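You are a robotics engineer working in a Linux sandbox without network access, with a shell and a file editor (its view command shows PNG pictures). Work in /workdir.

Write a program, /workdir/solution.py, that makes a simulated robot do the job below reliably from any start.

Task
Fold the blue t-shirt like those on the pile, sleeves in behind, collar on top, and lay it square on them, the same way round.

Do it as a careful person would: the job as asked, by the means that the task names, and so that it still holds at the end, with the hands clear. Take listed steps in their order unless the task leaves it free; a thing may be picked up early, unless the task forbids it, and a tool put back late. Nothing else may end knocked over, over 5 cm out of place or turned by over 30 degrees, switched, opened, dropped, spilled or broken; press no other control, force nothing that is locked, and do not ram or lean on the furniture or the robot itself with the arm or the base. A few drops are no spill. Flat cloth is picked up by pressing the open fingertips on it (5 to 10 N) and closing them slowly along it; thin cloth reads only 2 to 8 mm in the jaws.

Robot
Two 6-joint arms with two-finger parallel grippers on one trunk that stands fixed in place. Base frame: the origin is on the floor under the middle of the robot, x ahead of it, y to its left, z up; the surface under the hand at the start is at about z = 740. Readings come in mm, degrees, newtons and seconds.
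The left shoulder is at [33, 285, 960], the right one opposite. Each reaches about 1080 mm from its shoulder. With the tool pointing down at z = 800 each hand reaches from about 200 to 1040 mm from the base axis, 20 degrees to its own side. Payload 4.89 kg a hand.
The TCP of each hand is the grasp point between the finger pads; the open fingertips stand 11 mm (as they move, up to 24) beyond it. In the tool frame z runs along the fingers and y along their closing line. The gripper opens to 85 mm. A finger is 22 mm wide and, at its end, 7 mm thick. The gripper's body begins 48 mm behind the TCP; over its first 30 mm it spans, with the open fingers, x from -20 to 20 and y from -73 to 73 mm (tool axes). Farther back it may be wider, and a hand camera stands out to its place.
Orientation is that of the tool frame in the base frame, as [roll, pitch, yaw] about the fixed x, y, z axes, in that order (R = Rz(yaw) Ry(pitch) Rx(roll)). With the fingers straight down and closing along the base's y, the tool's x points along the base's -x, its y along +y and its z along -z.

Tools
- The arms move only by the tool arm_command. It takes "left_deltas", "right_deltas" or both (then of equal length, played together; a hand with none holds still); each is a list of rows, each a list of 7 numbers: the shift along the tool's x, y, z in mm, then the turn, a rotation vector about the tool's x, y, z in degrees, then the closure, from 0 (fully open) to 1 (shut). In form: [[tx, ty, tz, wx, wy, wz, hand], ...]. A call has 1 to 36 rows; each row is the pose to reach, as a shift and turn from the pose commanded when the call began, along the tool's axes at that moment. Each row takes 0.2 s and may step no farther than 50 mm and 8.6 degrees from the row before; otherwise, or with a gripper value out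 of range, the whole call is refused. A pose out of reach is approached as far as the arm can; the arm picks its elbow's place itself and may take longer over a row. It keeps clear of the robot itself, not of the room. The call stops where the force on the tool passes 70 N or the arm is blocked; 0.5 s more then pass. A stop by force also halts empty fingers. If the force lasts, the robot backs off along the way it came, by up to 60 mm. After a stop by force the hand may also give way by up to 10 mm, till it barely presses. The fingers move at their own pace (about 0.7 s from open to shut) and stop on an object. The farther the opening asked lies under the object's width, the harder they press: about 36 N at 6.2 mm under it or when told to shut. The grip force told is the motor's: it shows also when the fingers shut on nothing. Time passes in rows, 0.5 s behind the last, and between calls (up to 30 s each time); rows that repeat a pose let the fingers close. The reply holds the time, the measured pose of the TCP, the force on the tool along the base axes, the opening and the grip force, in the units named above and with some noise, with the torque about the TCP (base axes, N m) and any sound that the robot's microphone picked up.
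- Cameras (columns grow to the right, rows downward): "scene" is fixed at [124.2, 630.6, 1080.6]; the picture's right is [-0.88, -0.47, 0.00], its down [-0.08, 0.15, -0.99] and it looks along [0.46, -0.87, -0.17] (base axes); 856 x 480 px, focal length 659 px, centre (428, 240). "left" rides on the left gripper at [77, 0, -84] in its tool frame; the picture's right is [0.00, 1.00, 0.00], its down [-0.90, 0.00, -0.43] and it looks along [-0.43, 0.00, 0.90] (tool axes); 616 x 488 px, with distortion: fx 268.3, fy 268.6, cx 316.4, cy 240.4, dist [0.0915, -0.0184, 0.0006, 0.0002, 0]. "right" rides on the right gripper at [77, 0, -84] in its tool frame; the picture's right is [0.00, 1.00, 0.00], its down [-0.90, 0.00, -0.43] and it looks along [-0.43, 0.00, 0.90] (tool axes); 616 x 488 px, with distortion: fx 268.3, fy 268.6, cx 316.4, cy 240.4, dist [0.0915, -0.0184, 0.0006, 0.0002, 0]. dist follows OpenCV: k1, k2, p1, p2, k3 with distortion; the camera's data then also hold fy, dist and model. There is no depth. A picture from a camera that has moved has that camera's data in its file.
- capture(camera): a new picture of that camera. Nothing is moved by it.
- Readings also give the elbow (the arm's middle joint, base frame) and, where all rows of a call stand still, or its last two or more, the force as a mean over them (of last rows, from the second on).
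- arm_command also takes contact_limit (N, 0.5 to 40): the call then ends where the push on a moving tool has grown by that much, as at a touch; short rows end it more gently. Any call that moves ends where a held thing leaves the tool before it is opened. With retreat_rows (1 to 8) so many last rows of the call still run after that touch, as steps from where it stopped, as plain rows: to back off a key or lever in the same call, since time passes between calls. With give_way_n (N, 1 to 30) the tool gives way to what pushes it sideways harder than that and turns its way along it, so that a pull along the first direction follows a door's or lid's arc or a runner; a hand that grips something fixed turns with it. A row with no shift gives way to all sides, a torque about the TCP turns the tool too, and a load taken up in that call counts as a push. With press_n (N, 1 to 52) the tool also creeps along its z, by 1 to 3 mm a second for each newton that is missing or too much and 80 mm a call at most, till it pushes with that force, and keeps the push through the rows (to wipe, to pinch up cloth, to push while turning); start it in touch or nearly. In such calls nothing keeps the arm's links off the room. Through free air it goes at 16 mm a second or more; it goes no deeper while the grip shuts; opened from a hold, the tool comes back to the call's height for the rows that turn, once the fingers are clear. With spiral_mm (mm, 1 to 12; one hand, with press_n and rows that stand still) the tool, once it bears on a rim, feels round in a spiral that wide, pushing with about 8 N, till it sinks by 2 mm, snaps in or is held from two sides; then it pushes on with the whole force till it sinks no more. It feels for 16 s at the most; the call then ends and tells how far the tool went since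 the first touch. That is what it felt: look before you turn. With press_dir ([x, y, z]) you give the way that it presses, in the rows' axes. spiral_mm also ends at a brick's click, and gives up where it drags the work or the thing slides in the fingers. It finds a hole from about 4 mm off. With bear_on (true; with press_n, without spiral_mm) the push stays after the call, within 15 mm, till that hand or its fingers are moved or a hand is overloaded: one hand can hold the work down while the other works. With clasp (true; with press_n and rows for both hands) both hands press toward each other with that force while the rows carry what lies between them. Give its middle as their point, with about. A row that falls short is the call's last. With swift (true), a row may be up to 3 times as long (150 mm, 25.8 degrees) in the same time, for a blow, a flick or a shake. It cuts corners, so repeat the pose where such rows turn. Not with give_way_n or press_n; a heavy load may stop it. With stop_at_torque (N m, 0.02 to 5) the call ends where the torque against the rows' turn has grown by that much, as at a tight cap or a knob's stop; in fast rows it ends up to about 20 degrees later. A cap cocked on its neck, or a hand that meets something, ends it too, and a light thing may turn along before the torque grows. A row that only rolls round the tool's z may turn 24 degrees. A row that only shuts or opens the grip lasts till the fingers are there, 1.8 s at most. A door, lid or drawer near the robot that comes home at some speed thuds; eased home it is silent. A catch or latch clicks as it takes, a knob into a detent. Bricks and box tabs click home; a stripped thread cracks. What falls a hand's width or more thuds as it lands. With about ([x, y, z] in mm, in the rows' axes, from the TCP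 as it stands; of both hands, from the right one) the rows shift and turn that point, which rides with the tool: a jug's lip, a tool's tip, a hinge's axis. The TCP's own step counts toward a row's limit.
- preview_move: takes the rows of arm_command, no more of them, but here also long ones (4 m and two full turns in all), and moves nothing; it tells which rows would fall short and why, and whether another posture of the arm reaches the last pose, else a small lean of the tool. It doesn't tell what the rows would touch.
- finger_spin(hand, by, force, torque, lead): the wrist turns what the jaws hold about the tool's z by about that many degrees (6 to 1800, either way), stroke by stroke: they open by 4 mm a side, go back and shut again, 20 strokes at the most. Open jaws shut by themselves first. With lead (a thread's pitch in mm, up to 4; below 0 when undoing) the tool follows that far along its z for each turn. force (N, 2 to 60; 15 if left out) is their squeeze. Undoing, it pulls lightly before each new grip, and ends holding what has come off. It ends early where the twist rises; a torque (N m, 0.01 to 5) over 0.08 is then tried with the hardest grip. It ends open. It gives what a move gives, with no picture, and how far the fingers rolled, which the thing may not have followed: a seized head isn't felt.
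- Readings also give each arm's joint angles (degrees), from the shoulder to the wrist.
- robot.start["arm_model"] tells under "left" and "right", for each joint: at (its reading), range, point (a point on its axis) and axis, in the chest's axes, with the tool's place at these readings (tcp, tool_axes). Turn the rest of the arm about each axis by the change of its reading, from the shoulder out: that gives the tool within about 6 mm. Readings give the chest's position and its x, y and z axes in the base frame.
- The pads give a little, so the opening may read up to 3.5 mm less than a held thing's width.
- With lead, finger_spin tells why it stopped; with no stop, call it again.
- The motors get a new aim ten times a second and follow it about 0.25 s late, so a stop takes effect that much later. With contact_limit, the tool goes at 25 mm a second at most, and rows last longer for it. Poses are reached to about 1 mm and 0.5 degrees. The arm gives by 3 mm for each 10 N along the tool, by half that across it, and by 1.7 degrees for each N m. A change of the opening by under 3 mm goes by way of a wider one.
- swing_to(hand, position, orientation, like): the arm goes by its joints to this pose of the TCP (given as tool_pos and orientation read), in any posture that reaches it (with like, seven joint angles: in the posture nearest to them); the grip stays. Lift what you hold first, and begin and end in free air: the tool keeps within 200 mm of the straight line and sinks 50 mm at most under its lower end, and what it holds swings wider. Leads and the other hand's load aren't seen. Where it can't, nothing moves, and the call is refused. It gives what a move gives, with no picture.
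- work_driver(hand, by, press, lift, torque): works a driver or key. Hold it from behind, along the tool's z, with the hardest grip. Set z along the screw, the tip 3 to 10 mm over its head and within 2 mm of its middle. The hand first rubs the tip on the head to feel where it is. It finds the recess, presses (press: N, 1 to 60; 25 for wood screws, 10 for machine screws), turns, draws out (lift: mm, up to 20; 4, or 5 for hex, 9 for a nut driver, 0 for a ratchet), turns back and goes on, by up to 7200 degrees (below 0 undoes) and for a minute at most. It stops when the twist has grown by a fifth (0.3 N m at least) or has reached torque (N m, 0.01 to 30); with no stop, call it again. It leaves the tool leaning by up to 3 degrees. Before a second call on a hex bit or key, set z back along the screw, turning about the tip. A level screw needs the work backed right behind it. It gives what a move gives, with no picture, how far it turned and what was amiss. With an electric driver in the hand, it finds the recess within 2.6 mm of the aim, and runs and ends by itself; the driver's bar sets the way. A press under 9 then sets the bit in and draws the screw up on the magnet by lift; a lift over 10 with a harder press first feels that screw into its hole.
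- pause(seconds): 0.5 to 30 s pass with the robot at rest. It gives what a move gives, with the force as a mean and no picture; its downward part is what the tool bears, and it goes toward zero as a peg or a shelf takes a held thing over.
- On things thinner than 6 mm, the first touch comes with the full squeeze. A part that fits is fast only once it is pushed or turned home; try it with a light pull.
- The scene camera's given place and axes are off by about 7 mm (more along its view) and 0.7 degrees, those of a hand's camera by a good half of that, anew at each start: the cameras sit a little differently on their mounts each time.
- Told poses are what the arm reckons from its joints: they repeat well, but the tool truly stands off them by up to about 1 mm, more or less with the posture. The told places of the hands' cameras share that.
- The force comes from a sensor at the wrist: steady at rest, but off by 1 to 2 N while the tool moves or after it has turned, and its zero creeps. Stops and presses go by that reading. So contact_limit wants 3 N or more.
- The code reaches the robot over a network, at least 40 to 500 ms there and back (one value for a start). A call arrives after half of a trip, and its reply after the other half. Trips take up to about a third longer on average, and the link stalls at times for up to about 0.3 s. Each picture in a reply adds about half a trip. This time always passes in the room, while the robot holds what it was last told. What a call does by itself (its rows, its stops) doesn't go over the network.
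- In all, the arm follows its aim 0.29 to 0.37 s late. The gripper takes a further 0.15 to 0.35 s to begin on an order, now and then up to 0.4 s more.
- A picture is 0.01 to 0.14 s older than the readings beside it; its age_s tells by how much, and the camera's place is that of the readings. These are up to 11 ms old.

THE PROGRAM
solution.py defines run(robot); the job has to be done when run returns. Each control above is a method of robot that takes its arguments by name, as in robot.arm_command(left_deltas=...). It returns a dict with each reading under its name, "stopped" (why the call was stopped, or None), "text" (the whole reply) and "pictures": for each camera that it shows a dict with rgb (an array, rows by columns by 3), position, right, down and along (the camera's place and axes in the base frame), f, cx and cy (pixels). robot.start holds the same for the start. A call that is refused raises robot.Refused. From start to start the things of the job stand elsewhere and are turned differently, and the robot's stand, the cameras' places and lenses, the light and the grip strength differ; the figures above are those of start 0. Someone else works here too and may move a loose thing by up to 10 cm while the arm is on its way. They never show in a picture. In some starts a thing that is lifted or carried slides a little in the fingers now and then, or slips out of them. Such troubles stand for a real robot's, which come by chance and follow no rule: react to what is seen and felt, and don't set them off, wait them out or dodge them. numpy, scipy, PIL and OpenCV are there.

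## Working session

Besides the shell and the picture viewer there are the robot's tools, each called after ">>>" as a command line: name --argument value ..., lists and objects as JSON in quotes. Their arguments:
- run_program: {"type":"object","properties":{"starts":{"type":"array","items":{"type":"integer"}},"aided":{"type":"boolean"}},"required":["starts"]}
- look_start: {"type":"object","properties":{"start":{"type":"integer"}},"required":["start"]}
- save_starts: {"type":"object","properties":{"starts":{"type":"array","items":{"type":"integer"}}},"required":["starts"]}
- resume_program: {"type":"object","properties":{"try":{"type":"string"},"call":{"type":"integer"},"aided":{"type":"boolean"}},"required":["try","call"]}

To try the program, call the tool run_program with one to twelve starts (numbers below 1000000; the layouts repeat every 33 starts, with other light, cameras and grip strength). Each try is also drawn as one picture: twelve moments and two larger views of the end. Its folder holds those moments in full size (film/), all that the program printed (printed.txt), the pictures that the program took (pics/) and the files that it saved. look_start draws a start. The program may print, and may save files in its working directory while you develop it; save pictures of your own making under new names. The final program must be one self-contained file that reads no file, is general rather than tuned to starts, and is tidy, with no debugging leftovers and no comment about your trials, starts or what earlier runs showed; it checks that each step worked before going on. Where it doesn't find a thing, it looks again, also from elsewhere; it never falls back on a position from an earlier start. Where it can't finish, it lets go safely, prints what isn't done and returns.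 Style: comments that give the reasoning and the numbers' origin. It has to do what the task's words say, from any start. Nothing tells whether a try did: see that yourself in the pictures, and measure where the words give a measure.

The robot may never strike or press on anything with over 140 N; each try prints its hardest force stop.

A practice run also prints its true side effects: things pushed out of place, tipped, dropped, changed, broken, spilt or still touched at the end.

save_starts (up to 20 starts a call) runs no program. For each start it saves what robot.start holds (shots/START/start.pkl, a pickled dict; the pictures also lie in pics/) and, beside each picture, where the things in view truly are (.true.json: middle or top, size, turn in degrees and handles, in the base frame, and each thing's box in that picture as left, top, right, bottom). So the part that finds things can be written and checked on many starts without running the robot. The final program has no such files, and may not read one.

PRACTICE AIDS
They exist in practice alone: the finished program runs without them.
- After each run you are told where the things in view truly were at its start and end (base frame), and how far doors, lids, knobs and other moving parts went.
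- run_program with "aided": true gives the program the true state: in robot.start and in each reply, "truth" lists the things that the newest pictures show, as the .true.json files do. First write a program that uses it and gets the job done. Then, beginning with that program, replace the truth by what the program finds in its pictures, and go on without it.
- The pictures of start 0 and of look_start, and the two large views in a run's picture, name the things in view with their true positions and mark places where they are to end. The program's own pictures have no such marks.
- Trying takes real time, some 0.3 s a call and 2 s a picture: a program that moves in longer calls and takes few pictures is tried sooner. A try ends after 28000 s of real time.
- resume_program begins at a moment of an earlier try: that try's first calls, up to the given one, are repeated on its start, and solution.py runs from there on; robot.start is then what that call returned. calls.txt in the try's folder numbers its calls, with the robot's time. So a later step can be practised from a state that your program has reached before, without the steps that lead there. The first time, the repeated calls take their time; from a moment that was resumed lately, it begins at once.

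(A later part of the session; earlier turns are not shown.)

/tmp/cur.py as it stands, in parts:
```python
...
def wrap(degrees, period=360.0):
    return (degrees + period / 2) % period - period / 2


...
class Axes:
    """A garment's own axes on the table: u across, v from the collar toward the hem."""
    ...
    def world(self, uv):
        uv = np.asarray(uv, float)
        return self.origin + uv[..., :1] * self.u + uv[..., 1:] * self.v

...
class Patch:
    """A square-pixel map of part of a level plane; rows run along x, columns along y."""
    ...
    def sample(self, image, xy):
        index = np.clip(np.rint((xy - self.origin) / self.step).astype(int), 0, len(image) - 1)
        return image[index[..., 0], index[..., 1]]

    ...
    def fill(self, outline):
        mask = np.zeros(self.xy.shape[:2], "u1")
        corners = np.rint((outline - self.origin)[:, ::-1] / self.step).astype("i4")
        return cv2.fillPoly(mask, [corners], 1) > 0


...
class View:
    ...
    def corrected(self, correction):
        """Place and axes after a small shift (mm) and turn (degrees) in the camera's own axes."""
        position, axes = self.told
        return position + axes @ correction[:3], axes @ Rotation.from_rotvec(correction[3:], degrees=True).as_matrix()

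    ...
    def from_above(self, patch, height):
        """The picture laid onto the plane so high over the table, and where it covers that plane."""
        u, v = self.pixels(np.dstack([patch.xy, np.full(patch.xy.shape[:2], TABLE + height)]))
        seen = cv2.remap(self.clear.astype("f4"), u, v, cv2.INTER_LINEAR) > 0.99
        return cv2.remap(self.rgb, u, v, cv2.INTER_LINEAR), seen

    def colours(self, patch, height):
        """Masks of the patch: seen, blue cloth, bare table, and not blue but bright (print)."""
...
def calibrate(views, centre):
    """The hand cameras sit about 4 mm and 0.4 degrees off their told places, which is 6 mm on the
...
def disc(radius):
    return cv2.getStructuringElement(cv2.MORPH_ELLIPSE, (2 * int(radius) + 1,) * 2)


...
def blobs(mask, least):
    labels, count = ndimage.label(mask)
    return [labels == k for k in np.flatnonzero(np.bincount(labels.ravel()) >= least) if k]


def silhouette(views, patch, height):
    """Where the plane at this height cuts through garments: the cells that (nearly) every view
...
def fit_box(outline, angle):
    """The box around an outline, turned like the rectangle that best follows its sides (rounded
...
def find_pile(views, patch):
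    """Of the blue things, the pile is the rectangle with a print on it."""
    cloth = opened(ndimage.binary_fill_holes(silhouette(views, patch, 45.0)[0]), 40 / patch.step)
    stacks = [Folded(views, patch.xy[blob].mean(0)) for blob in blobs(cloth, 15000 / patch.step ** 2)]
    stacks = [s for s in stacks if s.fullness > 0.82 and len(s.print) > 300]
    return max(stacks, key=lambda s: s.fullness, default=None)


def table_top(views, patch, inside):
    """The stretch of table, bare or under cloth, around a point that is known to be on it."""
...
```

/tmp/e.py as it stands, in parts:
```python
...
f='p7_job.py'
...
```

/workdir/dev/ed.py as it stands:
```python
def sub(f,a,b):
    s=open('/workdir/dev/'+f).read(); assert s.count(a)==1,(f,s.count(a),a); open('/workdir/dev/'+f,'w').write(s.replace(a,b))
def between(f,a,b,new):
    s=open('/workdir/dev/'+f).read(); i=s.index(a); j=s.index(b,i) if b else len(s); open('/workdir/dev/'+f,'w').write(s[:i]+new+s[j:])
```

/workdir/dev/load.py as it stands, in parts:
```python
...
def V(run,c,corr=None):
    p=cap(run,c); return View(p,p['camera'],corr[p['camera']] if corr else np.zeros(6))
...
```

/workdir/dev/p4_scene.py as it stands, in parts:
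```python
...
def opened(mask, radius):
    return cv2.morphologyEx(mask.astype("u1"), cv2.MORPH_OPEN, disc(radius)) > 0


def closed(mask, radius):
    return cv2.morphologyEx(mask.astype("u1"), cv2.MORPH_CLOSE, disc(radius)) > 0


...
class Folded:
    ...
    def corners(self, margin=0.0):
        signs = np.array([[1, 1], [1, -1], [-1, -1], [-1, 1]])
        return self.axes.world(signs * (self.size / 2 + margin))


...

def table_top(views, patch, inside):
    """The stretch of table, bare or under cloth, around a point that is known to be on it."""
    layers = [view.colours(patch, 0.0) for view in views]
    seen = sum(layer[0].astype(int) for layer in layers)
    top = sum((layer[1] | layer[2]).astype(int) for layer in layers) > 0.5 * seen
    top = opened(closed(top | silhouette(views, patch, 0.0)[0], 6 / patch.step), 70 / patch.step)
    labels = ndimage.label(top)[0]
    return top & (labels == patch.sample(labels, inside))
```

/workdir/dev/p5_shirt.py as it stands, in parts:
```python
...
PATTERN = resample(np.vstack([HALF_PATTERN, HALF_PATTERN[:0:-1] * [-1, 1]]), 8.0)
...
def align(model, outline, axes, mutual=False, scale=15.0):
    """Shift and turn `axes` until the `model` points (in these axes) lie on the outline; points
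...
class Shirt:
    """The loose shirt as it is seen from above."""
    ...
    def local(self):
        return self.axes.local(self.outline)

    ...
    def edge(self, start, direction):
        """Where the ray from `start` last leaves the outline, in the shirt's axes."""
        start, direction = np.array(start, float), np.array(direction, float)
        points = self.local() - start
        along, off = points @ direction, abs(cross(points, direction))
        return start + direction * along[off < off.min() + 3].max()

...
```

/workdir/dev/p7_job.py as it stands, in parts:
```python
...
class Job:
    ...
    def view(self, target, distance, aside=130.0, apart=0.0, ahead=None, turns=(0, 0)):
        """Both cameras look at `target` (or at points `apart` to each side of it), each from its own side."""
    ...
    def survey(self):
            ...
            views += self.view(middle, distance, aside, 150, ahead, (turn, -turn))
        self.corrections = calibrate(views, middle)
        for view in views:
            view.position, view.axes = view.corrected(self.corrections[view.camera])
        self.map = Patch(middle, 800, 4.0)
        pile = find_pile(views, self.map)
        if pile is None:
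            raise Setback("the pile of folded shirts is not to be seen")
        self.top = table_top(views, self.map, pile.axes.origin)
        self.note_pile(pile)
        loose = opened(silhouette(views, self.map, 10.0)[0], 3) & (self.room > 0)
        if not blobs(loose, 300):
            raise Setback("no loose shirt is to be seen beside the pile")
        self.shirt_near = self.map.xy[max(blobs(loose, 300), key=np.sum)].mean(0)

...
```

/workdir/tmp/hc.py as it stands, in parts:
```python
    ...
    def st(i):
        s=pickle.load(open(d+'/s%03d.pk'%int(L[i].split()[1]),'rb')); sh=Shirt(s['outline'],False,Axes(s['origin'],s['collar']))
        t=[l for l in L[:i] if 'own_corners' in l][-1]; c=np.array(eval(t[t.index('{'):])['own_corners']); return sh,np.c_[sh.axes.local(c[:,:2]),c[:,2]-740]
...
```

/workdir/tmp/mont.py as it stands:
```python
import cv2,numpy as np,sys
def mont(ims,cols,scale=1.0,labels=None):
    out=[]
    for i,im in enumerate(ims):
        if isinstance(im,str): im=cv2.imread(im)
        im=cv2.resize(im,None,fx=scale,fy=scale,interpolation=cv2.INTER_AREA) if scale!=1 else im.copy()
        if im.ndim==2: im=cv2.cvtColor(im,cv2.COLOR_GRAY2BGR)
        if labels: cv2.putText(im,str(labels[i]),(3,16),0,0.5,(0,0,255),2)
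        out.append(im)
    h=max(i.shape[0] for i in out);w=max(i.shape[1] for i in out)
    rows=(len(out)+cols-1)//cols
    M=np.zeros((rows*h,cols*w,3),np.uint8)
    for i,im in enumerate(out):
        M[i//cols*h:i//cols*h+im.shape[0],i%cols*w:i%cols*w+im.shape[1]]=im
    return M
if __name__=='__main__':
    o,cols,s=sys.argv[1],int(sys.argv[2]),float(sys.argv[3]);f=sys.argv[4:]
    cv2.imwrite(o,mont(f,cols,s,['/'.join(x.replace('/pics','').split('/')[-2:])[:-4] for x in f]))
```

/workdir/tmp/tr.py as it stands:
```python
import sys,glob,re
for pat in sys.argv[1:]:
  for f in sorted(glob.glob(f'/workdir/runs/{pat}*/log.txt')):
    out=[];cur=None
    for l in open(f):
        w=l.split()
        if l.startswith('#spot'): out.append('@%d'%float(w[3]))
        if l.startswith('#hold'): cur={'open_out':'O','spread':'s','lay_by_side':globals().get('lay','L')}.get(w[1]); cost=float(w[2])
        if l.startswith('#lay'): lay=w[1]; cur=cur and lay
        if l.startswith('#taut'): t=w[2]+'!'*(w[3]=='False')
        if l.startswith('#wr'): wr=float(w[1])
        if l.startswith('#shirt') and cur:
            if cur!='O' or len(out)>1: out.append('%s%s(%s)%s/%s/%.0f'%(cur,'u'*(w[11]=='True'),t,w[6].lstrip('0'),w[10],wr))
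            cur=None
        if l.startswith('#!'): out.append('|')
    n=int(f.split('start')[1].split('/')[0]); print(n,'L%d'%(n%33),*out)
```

View /workdir/tmp/a.png

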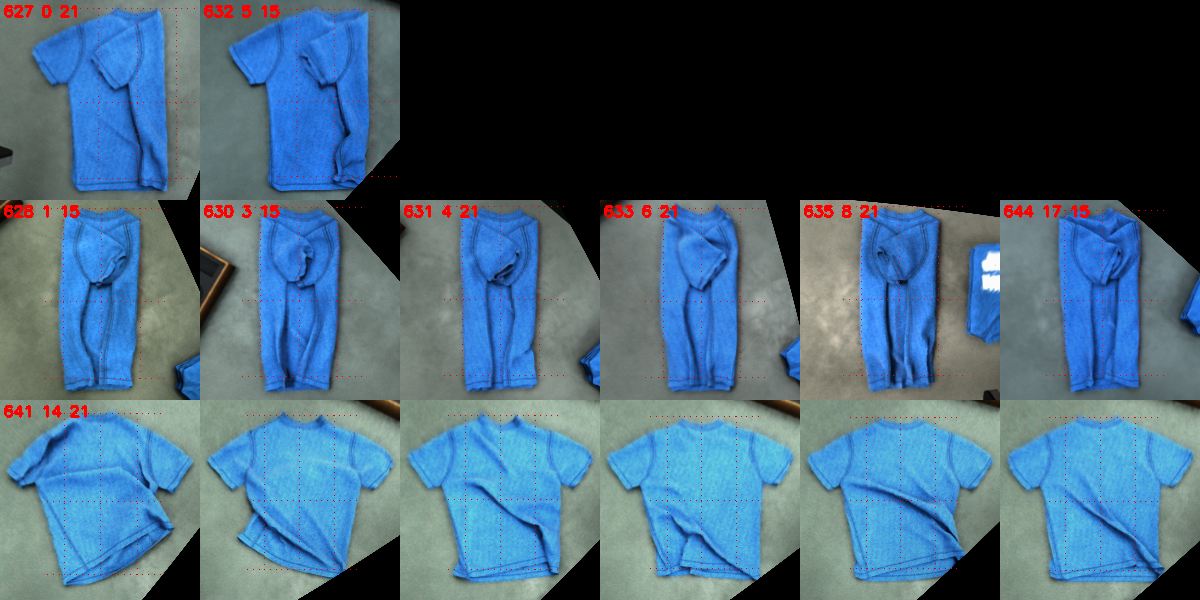

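```bash
cd /workdir/tmp; python3 foldtab.py '040*'; for s in 627 632; do grep -A22 '#hold fold_side' ../runs/040_start$s/log.txt | grep -v capture | cut -c1-150 | sed "s/{'press_n.*}//" | head -11; done; cat > t.py <<'E'
exec(open('/workdir/dev/load.py').read())
r='040_start652'; F=sorted(glob.glob(f'/workdir/runs/{r}/c*.pkl')); print(len(F))
cv2.imwrite('a.png',mont([cv2.resize(pickle.load(open(f,'rb'))['rgb'][...,::-1],(300,238)) for f in F],4,1,['']*len(F)))
E
rm a.png; python3 t.py; cat ../dev/load.py
```

```text
627 A1 cuff 243 101 way   0 g 2.9 end -22 lean   0   0 yaw -29 mv  1 | 60 62 64 67 69
632 A1 cuff 246 104 way   0 g 2.4 end -18 lean   0   0 yaw -30 mv  1 | 79 78 80 82 74
657 A1 cuff 238 108 way   0 g 2.9 end -16 lean   0   0 yaw -29 mv  0 | 87 87 85 80 68
633 A1 cuff 239 100 way   0 g 2.5 end -18 lean   0   0 yaw -28 mv  0 | 80 88 84 84 78
657 B2 cuff 239 115 way   0 g 3.1 end -17 lean   0   0 yaw -30 mv  0 | 88 90 91 90 90
631 A1 cuff 247 117 way   0 g 2.9 end -23 lean   0   0 yaw -33 mv  2 | 88 90 86 81 75
635 A2 cuff 245 103 way   0 g 3.1 end -21 lean   0   0 yaw -30 mv  0 | 92 91 88 85 69
635 B1 cuff 238 116 way -12 g 3.7 end  -2 lean  11   0 yaw -28 mv  0 | 90 91 91 89 80
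644 A1 cuff 242 100 way   0 g 3.3 end -18 lean   0   0 yaw -29 mv  1 | 90 92 90 88 85
630 B2 cuff 244 107 way -12 g 2.3 end -10 lean  15   0 yaw -29 mv -5 | 90 93 93 88 84
628 A1 cuff 246 113 way   0 g 2.4 end -22 lean   0   0 yaw -33 mv  1 | 90 93 91 84 67
633 B2 cuff 246 122 way   0 g 2.8 end -26 lean   0   0 yaw -33 mv -3 | 90 93 95 89 81
628 B2 cuff 251 108 way   0 g 2.4 end -26 lean   0   0 yaw -33 mv -2 | 90 93 98 99 91
651 A1 cuff 239 106 way   0 g 2.3 end -14 lean   0   0 yaw -28 mv  0 | 90 94 91 88 77
631 B2 cuff 241 112 way   0 g 2.9 end -17 lean   0   0 yaw -30 mv  0 | 94 95 89 87 86
630 A1 cuff 249 112 way   0 g 2.3 end -26 lean   0   0 yaw -32 mv  1 | 94 98 94 89 77
651 B2 cuff 252 121 way  12 g 2.3 end -27 lean  -7   0 yaw -35 mv -4 | 97 101 102 95 84
644 B2 cuff 250 109 way  12 g 2.3 end -25 lean -11   0 yaw -34 mv -14 | 105 103 99 92 79
#hold fold_side 0.6 ways r0,l0 [('down', [[463, 95, 740, -79, 0, 0], [434, -224, 740, 101, 0, 0]]), ('laid', [[564, 107, 752, -50, 0, 0], [688, -169, 
86 arm_c 13  t=197.9 w=641 |L p 465 95 854 f 0.6 0.5 1.0 g 44.4 |R p 432 -224 854 f -2.2 1.5 0.8 g 44.4
87 pause 0 {'seconds': 0.5} t=199.2 w=642 |L p 465 96 854 f 1.0 0.1 0.9 g 44.4 |R p 432 -224 854 f -2.5 0.9 0.6 g 44.4
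88 arm_c 5  t=201.1 w=648 |L p 463 96 764 f 0.5 -0.1 1.5 g 44.4 |R p 434 -224 765 f -2.8 0.4 0.8 g 44.4
89 arm_c 6  t=203.2 w=664 |L p 463 96 764 f 0.2 -0.4 1
90 arm_c 6  t=206.0 w=687 |L p 484 100 766 f -1.1 -0
#width [2.9, 2.9]
91 arm_c 12  t=209.3 w=714 |L p 564 106 773 f -0.8 0.0 1.6 g 2.9 |R p 687 -170 773 f -2.4 1.2 1.5 g 2.9
92 arm_c 3  t=211.5 w=729 |L p 579 110 773 f 0.1 0.1 1.1 g 29.6 |R p 702 -168 772 f -2.8 0.7 0.4 g 29.9
93 arm_c 6  t=213.6 w=744 |L p 627 119 855 f -0.4 -0.4 -0.1 g 29.6 |R p 751 -156 868 f -2.4 1.2 0.3 g 29.9
94 arm_c 21  t=218.8 w=751 |L p 719 51 1129 f -0.6 0.3 -0.1 g 29.6 |R p 720 -170 1131 f -0.9 0.6 -0.4 g 29.9
#hold fold_side 0.8 ways r0,l0 [('down', [[529, -137, 740, -71, 0, 0], [543, -458, 740, 109, 0, 0]]), ('laid', [[625, -117, 752, -41, 0, 0], [786, -37
89 arm_c 14  t=187.3 w=652 |L p 530 -137 853 f -0.3 1.1 -0.9 g 44.4 |R p 542 -458 853 f 9.1 -6.6 8.4 g 44.4
90 pause 0 {'seconds': 0.5} t=188.3 w=652 |L p 530 -137 854 f -0.5 1.0 -1.5 g 44.4 |R p 542 -458 854 f 8.8 -6.3 8.0 g 44.4
91 arm_c 5  t=190.1 w=656 |L p 529 -138 765 f -0.4 0.4 -0.5 g 44.4 |R p 543 -458 765 f 9.0 -7.0 9.1 g 44.4
92 arm_c 6  t=192.0 w=669 |L p 529 -138 765 f -0.2 0
93 arm_c 6  t=194.0 w=684 |L p 550 -132 766 f -2.3 0.2
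#width [3.5, 2.4]
94 arm_c 12  t=197.3 w=712 |L p 626 -116 773 f -1.4 -0.7 1.3 g 3.3 |R p 787 -370 774 f 9.5 -8.0 10.0 g 2.4
95 arm_c 3  t=199.3 w=726 |L p 640 -111 773 f -0.7 0.0 -0.6 g 30.4 |R p 801 -366 774 f 9.4 -7.6 9.3 g 30.4
96 arm_c 6  t=201.2 w=738 |L p 685 -97 849 f -0.9 -0.2 -1.1 g 30.4 |R p 846 -350 868 f 9.9 -7.5 9.1 g 30.4
97 arm_c 21  t=206.2 w=743 |L p 738 -86 1091 f -0.9 0.2 -0.6 g 30.4 |R p 793 -379 1115 f 3.1 -1.7 2.0 g 30.4
12
import glob,pickle,sys,time
sys.path[:0]=['/workdir/tmp']
from mont import mont
for _f in sorted(glob.glob('/workdir/dev/p[0-9]_*.py')): exec(compile(open(_f).read(),_f,'exec'))
def cap(run,c): return pickle.load(open(glob.glob(f'/workdir/runs/{run}/c{int(c):03d}_*.pkl')[0],'rb'))
def V(run,c,corr=None):
    p=cap(run,c); return View(p,p['camera'],corr[p['camera']] if corr else np.zeros(6))
def start(s): return pickle.load(open(f'/workdir/shots/{s}/start.pkl','rb'))
np.set_printoptions(precision=2,suppress=True,linewidth=180)
```

View /workdir/tmp/a.png

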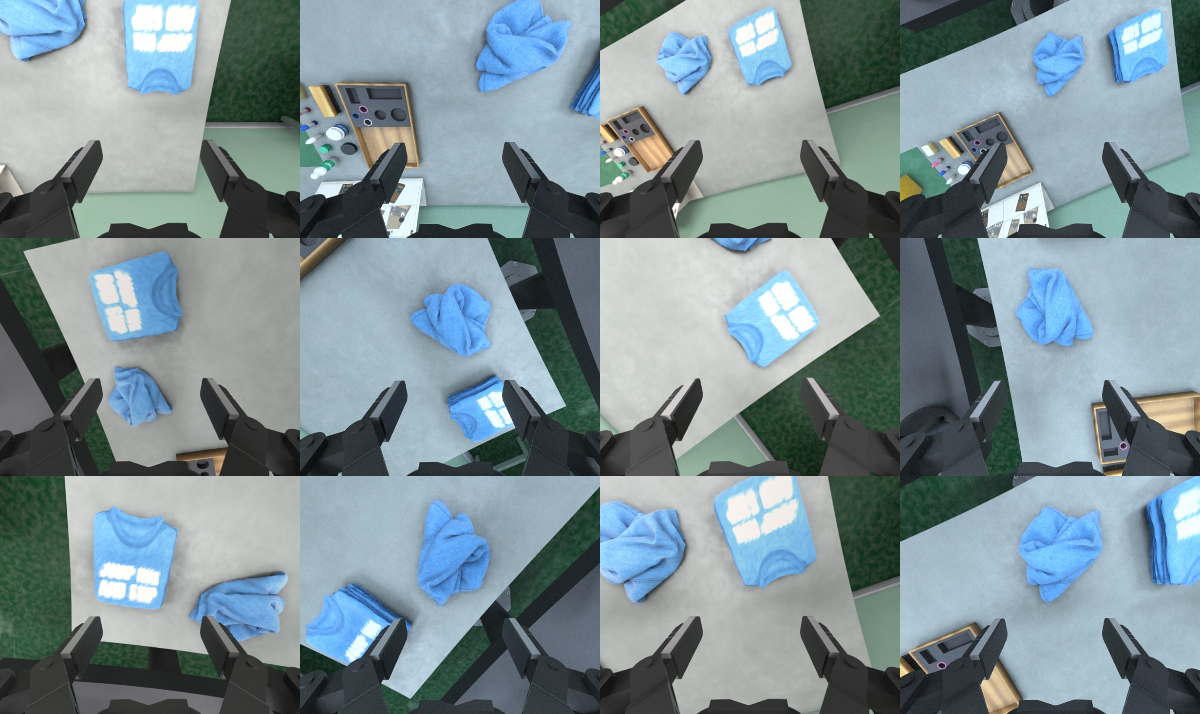

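```bash
cd /workdir/tmp; cat > t.py <<'E'
exec(open('/workdir/dev/load.py').read())
r='040_start652'; F=sorted(glob.glob(f'/workdir/runs/{r}/c*.pkl')); views=[V(r,f.split('/')[-1][1:4]) for f in F]
for v in views: print(v.camera[0],np.round(v.cast,2),end=' ')
P=Patch((480,20),800,4.); ims=[]
for v in views[:8]:
    s,c,t,w=v.colours(P,0.); ims.append(cv2.resize((np.dstack([c,t,s&~c&~t])*200).astype('u1'),(240,240)))
p=find_pile(views,P); print(p.axes.origin,p.size,p.height); top=table_top(views,P,p.axes.origin); sil=silhouette(views,P,10.)[0]
for m in(top,sil): ims.append(cv2.resize((np.dstack([m]*3)*200).astype('u1'),(240,240)))
cv2.imwrite('a.png',mont(ims,5,1,['']*10))
E
rm -f a.png; python3 t.py
```

```text
l [0.01 0.02 5.14] r [0.19 0.03 5.14] l [0.01 0.02 5.14] r [0.19 0.03 5.14] l [-0.01  0.02  5.14] r [0.19 0.03 5.14] l [0.01 0.02 5.14] r [0.19 0.03 5.14] l [0.01 0.02 5.14] r [0.19 0.03 5.14] l [0.01 0.02 5.14] r [0.19 0.03 5.14] [514.35 171.45] [183.92 219.83] 55
```

View /workdir/tmp/a.png

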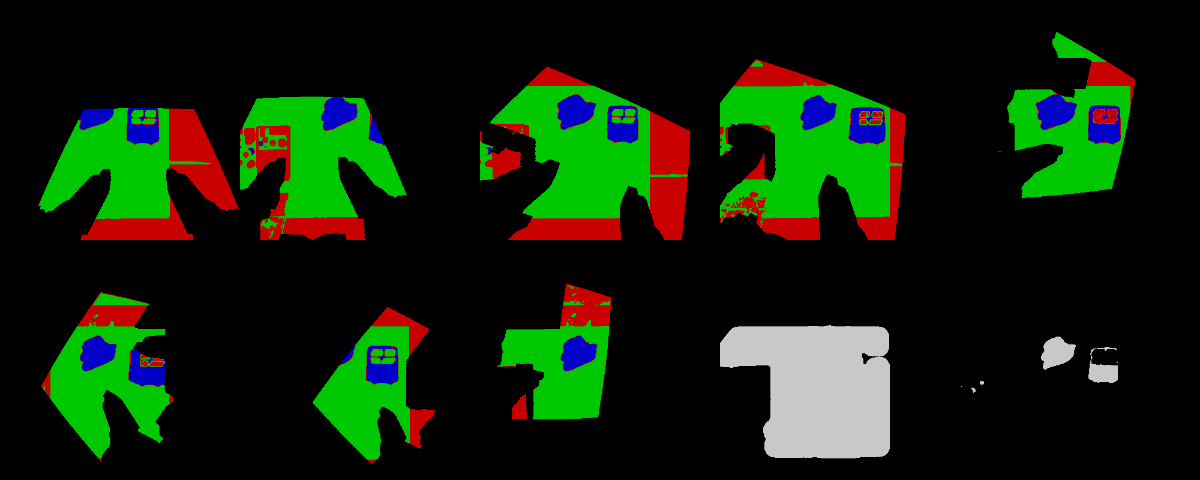

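```bash
cd /workdir/tmp; cat > t.py <<'E'
exec(open('/workdir/dev/load.py').read())
r='040_start652'; F=sorted(glob.glob(f'/workdir/runs/{r}/c*.pkl')); views=[V(r,f.split('/')[-1][1:4]) for f in F]
patch = Patch((650, 0), 800, 4.0); blue = opened(np.any([view.colours(patch, 30.0)[1] for view in views[:2]], 0), 8); m=patch.xy[blue & (patch.xy[..., 0] > 200)].mean(0)
c=calibrate(views,m)
for v in views: v.position,v.axes=v.corrected(c[v.camera])
P=Patch(m,800,4.); p=find_pile(views,P); print(p.axes.origin,p.axes.collar,p.size,p.height,len(p.print),p.fullness)
try: top=table_top(views,P,p.axes.origin)
except AttributeError: top=table_top(views,P,p)
print('top cells',top.sum())
E
python3 t.py; cd ../dev; cat > /tmp/e.py <<'E'
from ed import *
f='p4_scene.py'
sub(f,'''def table_top(views, patch, inside):
    """The stretch of table, bare or under cloth, around a point that is known to be on it."""''','''def table_top(views, patch, pile):
    """The stretch of table, bare or under cloth, on which the pile lies."""''')
sub(f,'''    top = opened(closed(top | silhouette(views, patch, 0.0)[0], 6 / patch.step), 70 / patch.step)
''','''    top |= silhouette(views, patch, 0.0)[0] | patch.fill(pile.corners())
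    top = opened(closed(top, 6 / patch.step), 70 / patch.step)
''')
sub(f,'patch.sample(labels, inside))','patch.sample(labels, pile.axes.origin))')
sub('p7_job.py','table_top(views, self.map, pile.axes.origin)','table_top(views, self.map, pile)')
E
PYTHONPATH=. python3 /tmp/e.py; cd ../tmp; python3 t.py
```

```text
[494.37 173.1 ] -0.49851989745130254 [185.91 269.5 ] 52 2766 0.8722528251957188
top cells 0
[494.37 173.1 ] -0.49851989745130254 [185.91 269.5 ] 52 2766 0.8722528251957188
top cells 49455
```

```bash
cd /workdir/tmp; cat >> t.py <<'E'
print(c)
cloth = opened(ndimage.binary_fill_holes(silhouette(views, P, 45.0)[0]), 10); print([P.xy[b].mean(0) for b in blobs(cloth,900)])
ims=[cv2.resize((np.dstack([silhouette(views,P,45.)[0],cloth,cloth])*200).astype('u1')[100:300,100:300],(200,200))]
Q=Patch((519,173),200,2.); s,w,_=silhouette(views,Q,42); ims.append((np.dstack([s,w,Q.fill(p.outline)])*200).astype('u1'))
for v in views:
    im=v.from_above(Q,42)[0][...,::-1].copy(); a,_,seen=silhouette([v],Q,42); im[~seen]//=3; cv2.drawContours(im,cv2.findContours(a.astype('u1'),cv2.RETR_LIST,1)[0],-1,(0,0,255)); ims.append(im)
cv2.imwrite('a.png',mont(ims,7,1,['']*14))
E
rm -f a.png; python3 t.py
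```

```text
[494.37 173.1 ] -0.49851989745130254 [185.91 269.5 ] 52 2766 0.8722528251957188
top cells 49455
{'left': array([ 2.35,  1.91,  4.87, -0.  ,  0.09,  0.23]), 'right': array([-0.06, -1.  ,  2.74, -0.27,  0.02,  0.42])}
[array([ 431.03, -128.64]), array([559.95, 167.46])]
```

View /workdir/tmp/a.png

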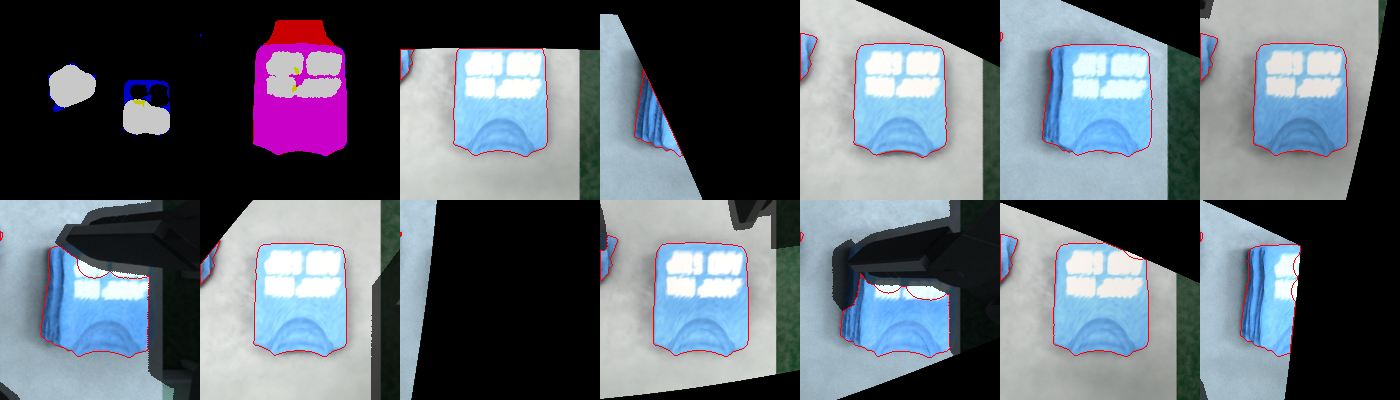

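```bash
cd /workdir/dev; cat > /tmp/e.py <<'E'
from ed import *
sub('p3_see.py','''    return cv2.morphologyEx(mask.astype("u1"), cv2.MORPH_CLOSE, disc(radius)) > 0''','''    return mask | (cv2.morphologyEx(mask.astype("u1"), cv2.MORPH_CLOSE, disc(radius), borderValue=0) > 0)''')
E
PYTHONPATH=. python3 /tmp/e.py; cd ../tmp; cat > surv.py <<'E'
"""surv.py runs: replay the survey"""
exec(open('/workdir/dev/load.py').read())
import json
cv2.setNumThreads(1)
for r in sys.argv[1:]:
    n=int(r.split('start')[1]); L=open(f'/workdir/runs/{r}/log.txt').read().split('#pile')[0]
    views=[V(r,l.split()[0]) for l in L.split('\n') if ' capture ' in l][:14]
    patch = Patch((650, 0), 800, 4.0); blue = opened(np.any([view.colours(patch, 30.0)[1] for view in views[:2]], 0), 8); m=patch.xy[blue & (patch.xy[..., 0] > 200)].mean(0)
    try: c=pickle.load(open(f'/workdir/runs/{r}/corr.pk','rb'))
    except IOError: c=calibrate(views,m)
    for v in views: v.position,v.axes=v.corrected(c[v.camera])
    t=max([t for f in glob.glob(f'/workdir/shots/{n%33}/pics/*.true.json') for t in json.load(open(f))['things'] if t['name'].startswith('folded')],key=lambda t:t['centre'][2])
    P=Patch(m,800,4.); p=find_pile(views,P); top=table_top(views,P,p); e=np.r_[p.axes.origin-t['centre'][:2],wrap(p.axes.collar-t['yaw']-90),p.size-[184,221],p.height-58]
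    M=pickle.load(open(f'maps/{n%33}.pkl','rb'))['top'].sum() if glob.glob(f'maps/{n%33}.pkl') else top.sum()
    print(n,'BAD' if abs(e).max()>7 or abs(top.sum()/M-1)>.25 else 'ok',e.round(),'%.2f %.2f'%(p.fullness,top.sum()/M),flush=True)
E
export OMP_NUM_THREADS=1 OPENBLAS_NUM_THREADS=1; time (ls ../runs | grep '^03[5-9]\|^040' | xargs -n12 -P2 python3 surv.py > surv.txt 2>&1); grep -c ok surv.txt; grep -v ok surv.txt | head; grep ^652 surv.txt
```

```text
68
512 BAD [ -1. -11.  -1.  22.  -1.   0.] 0.85 1.06
479 BAD [ -2. -10.  -2.  22.   2.   3.] 0.85 1.08
644 BAD [-3. -9. -3. 23.  3.  3.] 0.85 1.06
652 BAD [-25.   0.   2.   2.  48.  -6.] 0.87 1.05
652 BAD [-25.   0.   2.   2.  48.  -6.] 0.87 1.05Traceback (most recent call last):
  File "/tmp/e.py", line 2, in <module>
    sub('p3_see.py','''    return cv2.morphologyEx(mask.astype("u1"), cv2.MORPH_CLOSE, disc(radius)) > 0''','''    return mask | (cv2.morphologyEx(mask.astype("u1"), cv2.MORPH_CLOSE, disc(radius), borderValue=0) > 0)''')
    ~~~^^^^^^^^^^^^^^^^^^^^^^^^^^^^^^^^^^^^^^^^^^^^^^^^^^^^^^^^^^^^^^^^^^^^^^^^^^^^^^^^^^^^^^^^^^^^^^^^^^^^^^^^^^^^^^^^^^^^^^^^^^^^^^^^^^^^^^^^^^^^^^^^^^^^^^^^^^^^^^^^^^^^^^^^^^^^^^^^^^^^^^^^^^^^^^^^^^^^^^^^^^^^^^^^^^^^^
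  File "/workdir/dev/ed.py", line 2, in sub
    s=open('/workdir/dev/'+f).read(); assert s.count(a)==1,(f,s.count(a),a); open('/workdir/dev/'+f,'w').write(s.replace(a,b))
                                             ^^^^^^^^^^^^^
AssertionError: ('p3_see.py', 0, '    return cv2.morphologyEx(mask.astype("u1"), cv2.MORPH_CLOSE, disc(radius)) > 0')

real	2m5.688s
user	3m44.997s
sys	0m14.193s
```

```bash
cd /workdir/dev; sed -i "s/sub('p3_see.py'/sub('p4_scene.py'/" /tmp/e.py; PYTHONPATH=. python3 /tmp/e.py; cd ../tmp; export OMP_NUM_THREADS=1 OPENBLAS_NUM_THREADS=1; ls ../runs | grep '^03[5-9]\|^040' | xargs -n12 -P2 python3 surv.py > surv.txt 2>&1; grep -c ok surv.txt; grep -v ok surv.txt | head; grep ^652 surv.txt; rm -f a.png; python3 seq.py a.png 300 4 -2,-1 040_start627 040_start632 040_start644 040_start633
```

```text
69
512 BAD [ -1. -11.  -1.  22.  -1.   0.] 0.85 1.06
479 BAD [ -2. -10.  -2.  22.   2.   3.] 0.85 1.08
644 BAD [-3. -9. -3. 23.  3.  3.] 0.85 1.06
652 ok [-2.  0.  1.  2.  3. -6.] 0.93 1.05
```

View /workdir/tmp/a.png

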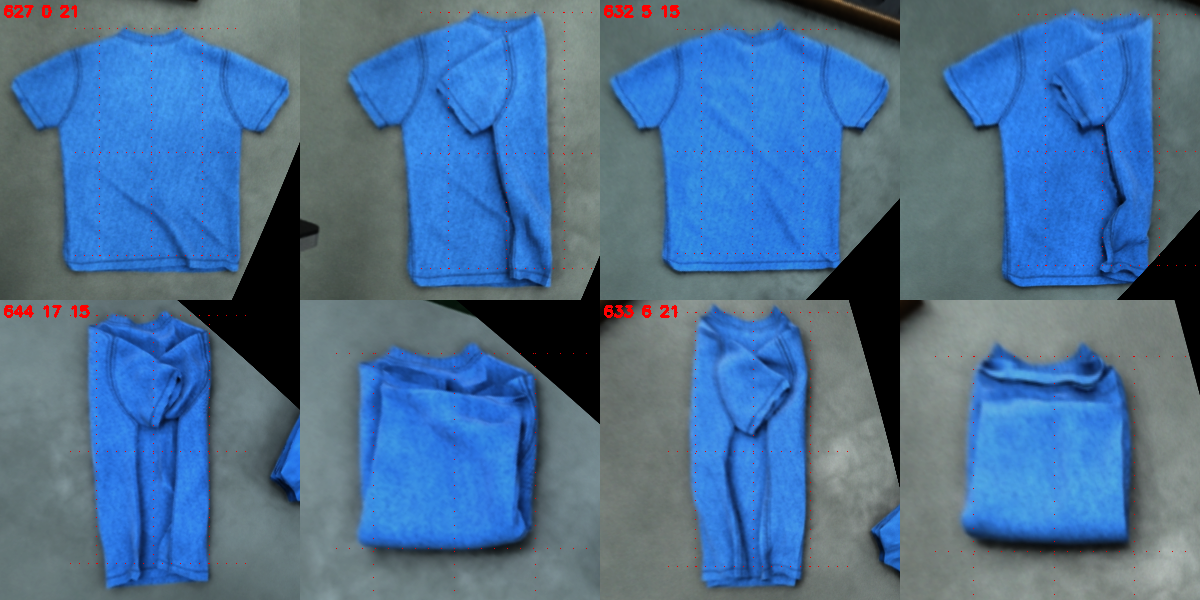

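```bash
cd /workdir/tmp; rm -f a.png; python3 seq.py a.png 300 4 f 040_start628 040_start630 040_start631 040_start633 040_start635 040_start644 040_start651 040_start657; cat stk.py | head -30 | cut -c1-260; python3 stk.py 039 040 2>&1 | cut -c1-200
```

```text
"""stk.py runs: hem corners (u, v from neck) and thickness in packet, hanging, on pile"""
exec(open('/workdir/dev/load.py').read())
import re
for pat in sys.argv[1:]:
  for d in sorted(glob.glob(f'/workdir/runs/{pat}*')):
    L=open(d+'/log.txt').read().split('\n'); i=[k for k,l in enumerate(L) if l.startswith('#above')]
    if not i or not any('#corners' in l for l in L): continue
    i=i[-1]; T=lambda l:eval(l[l.index('{'):]); caps=[k for k,l in enumerate(L) if 'own_corners' in l]
    a=T(L[[k for k in caps if k<i][-1]]); f=T(L[caps[-1]]); sh=[l for l in L[:i] if l.startswith('#shirt')][-1]; col=float(sh.split('] ')[1].split()[0]); pc=float([l for l in L if l.startswith('#pile')][0].split('] ')[1].split()[0])
    I=lambda x:str(np.round(x).astype(int).tolist()).replace(' ','')
    A=Axes(a['neck'][:2],col); F=Axes(f['neck'][:2],pc); P=np.array([[float(x) for x in m.split()] for m in re.findall(r'\|[LR] p (\S+ \S+ \S+)',L[i-1])]); H=Axes(P.mean(0)[:2],pc)
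    h=T(L[i+1]) if '{' in L[i+1] else None
    print(d[-3:],''.join(l[2:] for l in L if l.startswith('#V')),'pk',I(A.local(np.array(a['own_corners'])[:2,:2])*[-1,1]),'t%.0f'%(a['top_z']-740),'| hang',*([I(np.c_[H.local(np.array(h['own_corners'][:2]+[h['neck']])[:,:2]),P.mean(0)[2]-24-np.array(h['own_co
596  2 36 pk [[13,39],[-24,22]] t43 | hang [[34,-5,166],[-71,7,162],[-21,-31,200]] | end [[65,60],[-50,54]] t37 g 6.7 6.4
601  7 46 pk [[17,44],[-54,30]] t63 | hang [[37,2,156],[-84,11,168],[-21,-36,188]] | end [[55,47],[-78,48]] t33 g 7.1 6.8
604  10 36 pk [[33,29],[-59,11]] t46 | hang [[35,11,162],[-59,0,171],[-9,-28,201]] | end [[53,52],[-50,45]] t38 g 7.2 6.8
609  15 46 pk [[-11,27],[-46,24]] t49 | hang [[67,12,168],[-28,0,148],[7,-38,196]] | end [[57,56],[-49,73]] t43 g 6.8 6.4
614  20 36 pk [[31,17],[-16,13]] t41 | hang [[66,14,170],[-27,26,166],[0,-11,196]] | end [[77,37],[-31,44]] t36 g 7.1 7.5
616  22 36 pk [[39,3],[-3,17]] t47 | hang [[51,5,170],[-4,-12,169],[8,-31,192]] | end [[48,31],[-29,30]] t35 g 8.0 6.8
617  23 36 pk [[40,14],[-19,22]] t37 | hang [[93,9,174],[-33,12,164],[8,-18,196]] | end [[87,33],[-48,46]] t34 g 7.0 6.7
620  26 46 pk [[40,18],[-31,25]] t53 | hang [[40,17,170],[-39,12,162],[8,-26,202]] | end [[25,46],[-51,63]] t38 g 7.7 7.3
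621  27 36 pk [[23,23],[-21,17]] t45 | hang [[31,20,161],[-22,17,165],[-13,-6,204]] | end [[55,45],[-10,32]] t35 g 7.2 7.5
622  28 46 pk [[5,17],[-25,12]] t39 | hang [[23,10,168],[-24,15,160],[4,-9,194]] | end [[26,32],[-35,38]] t41 g 8.1 6.7
625  31 46 pk [[32,24],[-12,61]] t46 | hang [[56,-15,169],[-30,2,157],[-11,-45,188]] | end [[63,48],[-58,64]] t34 g 7.8 6.7
626  32 46 pk [[26,12],[-24,22]] t42 | hang [[52,5,173],[-19,8,152],[-8,-28,196]] | end [[66,41],[-17,53]] t35 g 6.8 8.0
628  1 15 pk [[7,22],[-48,64]] t38 | hang [[19,10,170],[-60,6,148],[-5,-15,206]] | end [[28,48],[-51,59]] t38 g 7.2 6.8
630  3 15 pk [[2,34],[-20,23]] t40 | hang [[59,4,174],[-13,7,160],[16,-15,198]] | end [[58,31],[-45,41]] t34 g 7.2 7.2
631  4 21 pk [[58,22],[-8,19]] t43 | hang [[71,23,164],[-16,17,164],[3,-10,198]] | end [[80,47],[-15,38]] t37 g 7.6 7.2
633  6 21 pk [[57,25],[-36,42]] t41 | hang [[33,7,164],[-37,3,148],[-28,-13,198]] | end [[71,49],[3,56]] t42 g 7.6 7.6
635  8 21 pk [[35,10],[-23,28]] t44 | hang [[33,11,170],[-32,6,167],[-2,-20,200]] | end [[39,45],[-28,46]] t31 g 7.8 7.1
644  17 15 pk [[42,51],[4,35]] t53 | hang [[36,14,143],[-22,11,159],[-16,1,214]] | end [[57,94],[-14,68]] t36 g 7.6 7.6
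651  24 21 pk [[21,22],[-28,27]] t40 | hang [[39,7,166],[-44,7,162],[-5,-20,204]] | end [[46,55],[-48,57]] t35 g 7.2 7.9
657  30 21 pk [[16,29],[-23,27]] t39 | hang [[27,11,160],[-31,20,160],[-3,-5,202]] | end [[32,54],[-41,52]] t35 g 6.8 7.3
```

View /workdir/tmp/a.png

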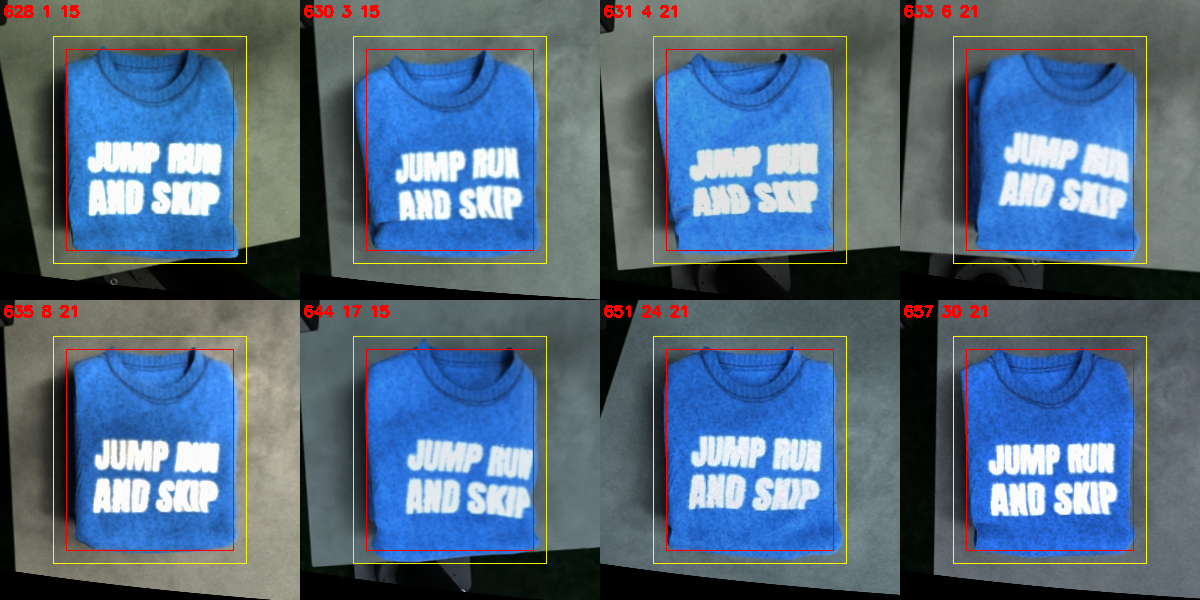

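```bash
cd /workdir/tmp; cat > neck.py <<'E'
exec(open('/workdir/dev/load.py').read())
rows=[]
for pat in sys.argv[1:]:
  for d in sorted(glob.glob(f'/workdir/runs/{pat}*')):
    L=open(d+'/log.txt').read().split('\n'); C=[l for l in L if l.startswith('#corners')]
    if not C: continue
    fin=eval('['+C[-1].split('] [')[-1]); S=[i for i,l in enumerate(L) if l.startswith('#shirt')]; f=[l for l in L if l.startswith('#final')][-1]; fo=eval(f[7:f.index(']')+1]); fa=float(f.split('ang ')[1].split()[0])
    def st(i):
        s=pickle.load(open(d+'/s%03d.pk'%int(L[i].split()[1]),'rb')); sh=Shirt(s['outline'],False,Axes(s['origin'],s['collar']))
        t=[l for l in L[:i] if 'own_corners' in l][-1]; return sh,np.array(eval(t[t.index('{'):])['neck'][:2])
    flat,n0=st([i for i in S if L[i-1].startswith('#wr')][-1]); strip,n1=st(S[-2]); pk,n2=st(S[-1])
    col=PATTERN[PATTERN[:,1]<32]; est=flat.axes.local(align(col,flat.outline,flat.axes,scale=5.)[0].origin)[0]
    sm=np.mean([strip.edge((0,v),(k,0))[0] for k in(1,-1) for v in(60,90)])
    box,(w,l)=fit_box(pk.outline,pk.axes.collar); A=Axes(box.origin,(box.collar+pk.axes.collar)/2)
    rows.append((fin[0],int(d[-3:]),flat.axes.local(n0)[0],est,strip.axes.local(n1)[0],strip.axes.local(n1)[0]-sm,A.local(n2)[0],box.collar-pk.axes.collar,fo[0],fa,Axes(Axes((0,0),0).world(fo),fa).local(Axes((0,0),0).world(fin))[0]))
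X=np.array(sorted(rows)); print('fin start flat est strip strip-mid packet boxang finalu finalang own'); print(X[[0,1,2,3,-3,-2,-1]].round().astype(int)); print(X.mean(0).round(1),X.std(0).round(1),np.corrcoef(X.T)[0].round(2),np.corrcoef(X.T)[2].round(2),sep='\n')
E
python3 neck.py 037 038 039 040; python3 tr.py 036 037 038 039 | cut -c1-230
```

```text
fin start flat est strip strip-mid packet boxang finalu finalang own
[[-28 633   6   0   6   3  10  -1  -3  -3 -19]
 [-21 644   5   2  21  16  14   0   1   1 -24]
 [-18 604   1   1   8   6   7   2  -2  -1 -14]
 [-14 582   1   0   2   1   4   0  -8  -1  -5]
 [ 10 573  -4  -2 -12  -4  -4  -2   3   3   1]
 [ 10 622   1   0  -4  -2  -1  -3   2   3   2]
 [ 15 617  -3   2   0  -6  -5  -1   6   3   3]]
[ -3.1 594.9   1.4   0.2   2.6   2.6   2.2  -0.2   0.5   0.1  -3.7]
[ 9.6 37.1  3.8  0.9  6.3  5.1  4.6  2.1  3.1  1.8  6.9]
[ 1.   -0.17 -0.45 -0.35 -0.43 -0.46 -0.6  -0.23  0.57  0.63  0.81]
[-0.45  0.19  1.    0.21  0.55  0.68  0.68  0.01 -0.27  0.05 -0.53]
499 L4 @270 B(329)1.004/28/10 s(344!)1.014/23/9 A(343!).977/32/12 s(344!)1.018/13/10 |
500 L5 @250 B(343!)1.005/15/12 |
501 L6 @260 B(343!)1.014/18/9 |
502 L7 @350 B(335).986/15/17 s(343!).989/24/14 s(344!).997/19/19 A(332!)1.016/14/10 |
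503 L8 @270 B(342!)1.005/14/10 |
504 L9 @260 B(344!).983/23/12 s(344!)1.003/25/9 Au(343!).972/27/51 B(344!).935/63/19 s(343!).937/27/23 s(343!).991/17/16 |
508 L13 @250 B(343!)1.003/14/9 |
509 L14 @250 B(319).883/42/34 s(343!).947/48/16 s(320).927/32/20 Au(344!).993/20/71 B(343!).999/12/14 |
512 L17 @280 B(343!).697/178/38 A(344!)1.007/10/10 |
519 L24 @280 B(343!)1.002/12/12 |
520 L25 @280 B(255).875/71/22 A(343!)1.004/11/9 |
525 L30 @270 B(343!).934/43/13 s(342).901/42/28 s(344!).990/17/12 |
528 L0 @260 B(343!)1.008/10/8 |
529 L1 @290 B(259).895/57/13 A(343!).976/25/14 s(344!)1.001/9/13 |
530 L2 @320 B(273).918/34/25 Au(343!).930/60/44 B(343!).868/74/40 s(327).864/41/38 Au(332).868/59/50 B(343!).793/87/40 |
531 L3 @280 B(344!).987/20/12 |
535 L7 @230 B(244).761/77/26 Au(339).871/37/43 B(343!).951/31/12 s(344!).953/28/17 s(342!)1.000/12/10 |
537 L9 @260 B(343!).969/14/12 s(344!).993/14/10 |
538 L10 @250 B(224).612/145/29 O(449!).611/206/62 |
541 L13 @290 B(304).896/28/21 s(343!).986/14/12 |
542 L14 @290 B(278).903/47/23 A(344!).969/35/13 s(344!).971/21/13 B(343!).955/24/14 s(344!)1.004/14/12 |
543 L15 @260 B(276).950/45/12 Au(343!).927/42/54 B(344!).878/80/27 s(343!).858/60/29 s(344!).944/25/20 Au(343!).944/47/50 |
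550 L22 @230 B(343!).985/26/11 s(343!).993/17/11 |
559 L31 @280 B(343!).962/23/13 s(343!)1.008/11/9 |
563 L2 @320 B(328).993/16/12 |
568 L7 @230 B(337).971/21/12 A(343!).974/33/14 s(342!)1.008/11/10 |
571 L10 @250 B(344!).985/12/12 s(342!)1.002/12/12 A(344!).990/17/11 | O(445).400/173/53 O(434).758/91/33 B(195).570/178/41 |
572 L11 @290 B(342).960/23/13 s(345!).980/16/11 A(343!).962/41/15 s(344!).987/13/13 |
573 L12 @100 B(343!).992/15/9 |
576 L15 @260 B(343!).953/23/17 s(343!).952/25/14 s(338).954/24/17 Au(344!).941/38/39 B(344!).880/65/26 s(343!).879/77/24 s(344!).920/51/12 |
577 L16 @100 B(343!)1.012/15/8 |
579 L18 @280 B(343!).994/16/8 |
580 L19 @100 B(325).948/24/15 s(342!)1.008/11/9 |
582 L21 @270 B(284).890/37/22 A(343!).995/13/10 |
583 L22 @230 B(337).912/34/19 s(342).945/22/21 s(339).980/19/22 A(341!).980/27/16 s(342!).987/17/11 |
592 L31 @280 B(343!).878/42/15 s(343!).973/14/11 B(342!)1.029/12/8 | O(447!).449/198/32 |
596 L2 @320 B(324).928/34/20 s(344!).989/27/14 s(343!).999/24/11 | B(343!).992/22/14 s(344!)1.003/19/10 |
601 L7 @230 B(337).973/11/13 s(343!).990/11/11 |
604 L10 @250 B(301).881/49/15 B(280).922/29/15 B(270).954/41/13 B(269).969/29/13 B(279).984/24/11 | O(408).735/81/39 B(342!)1.032/13/8 |
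609 L15 @90 Bu(262).834/53/45 A(343!).972/21/13 s(344!).976/18/15 |
614 L20 @90 B(343!)1.005/12/8 | O(403).756/79/29 B(344!).701/93/40 A(343!).861/75/27 s(343!).952/20/16 s(344!).967/18/16 B(343!).966/15/14 s(343!).989/12/12 |
616 L22 @230 B(264).854/52/24 A(341).949/21/15 s(343!)1.013/13/10 |
617 L23 @270 B(344!).966/28/11 s(343!).976/16/10 A(343!).927/48/23 s(343!).981/12/14 |
620 L26 @100 B(281).899/42/15 A(343!).992/23/15 s(343!)1.004/14/12 | O(414).797/74/32 B(343!).684/93/35 A(342!).981/23/12 s(343!).988/16/10 |
621 L27 @290 B(320).991/13/15 s(344!).993/12/13 |
622 L28 @290 B(343!).949/31/16 s(343!).961/13/16 s(344!).981/12/13 | O(431!).707/101/44 B(344!).925/35/15 s(342!).972/17/10 A(341).951/22/15 s(343!)1.008/12/8 |
625 L31 @260 B(342!).966/21/21 s(344!).989/12/15 s(343!).991/8/14 |
626 L32 @260 B(343!).979/24/10 s(344!)1.002/16/9 |
```

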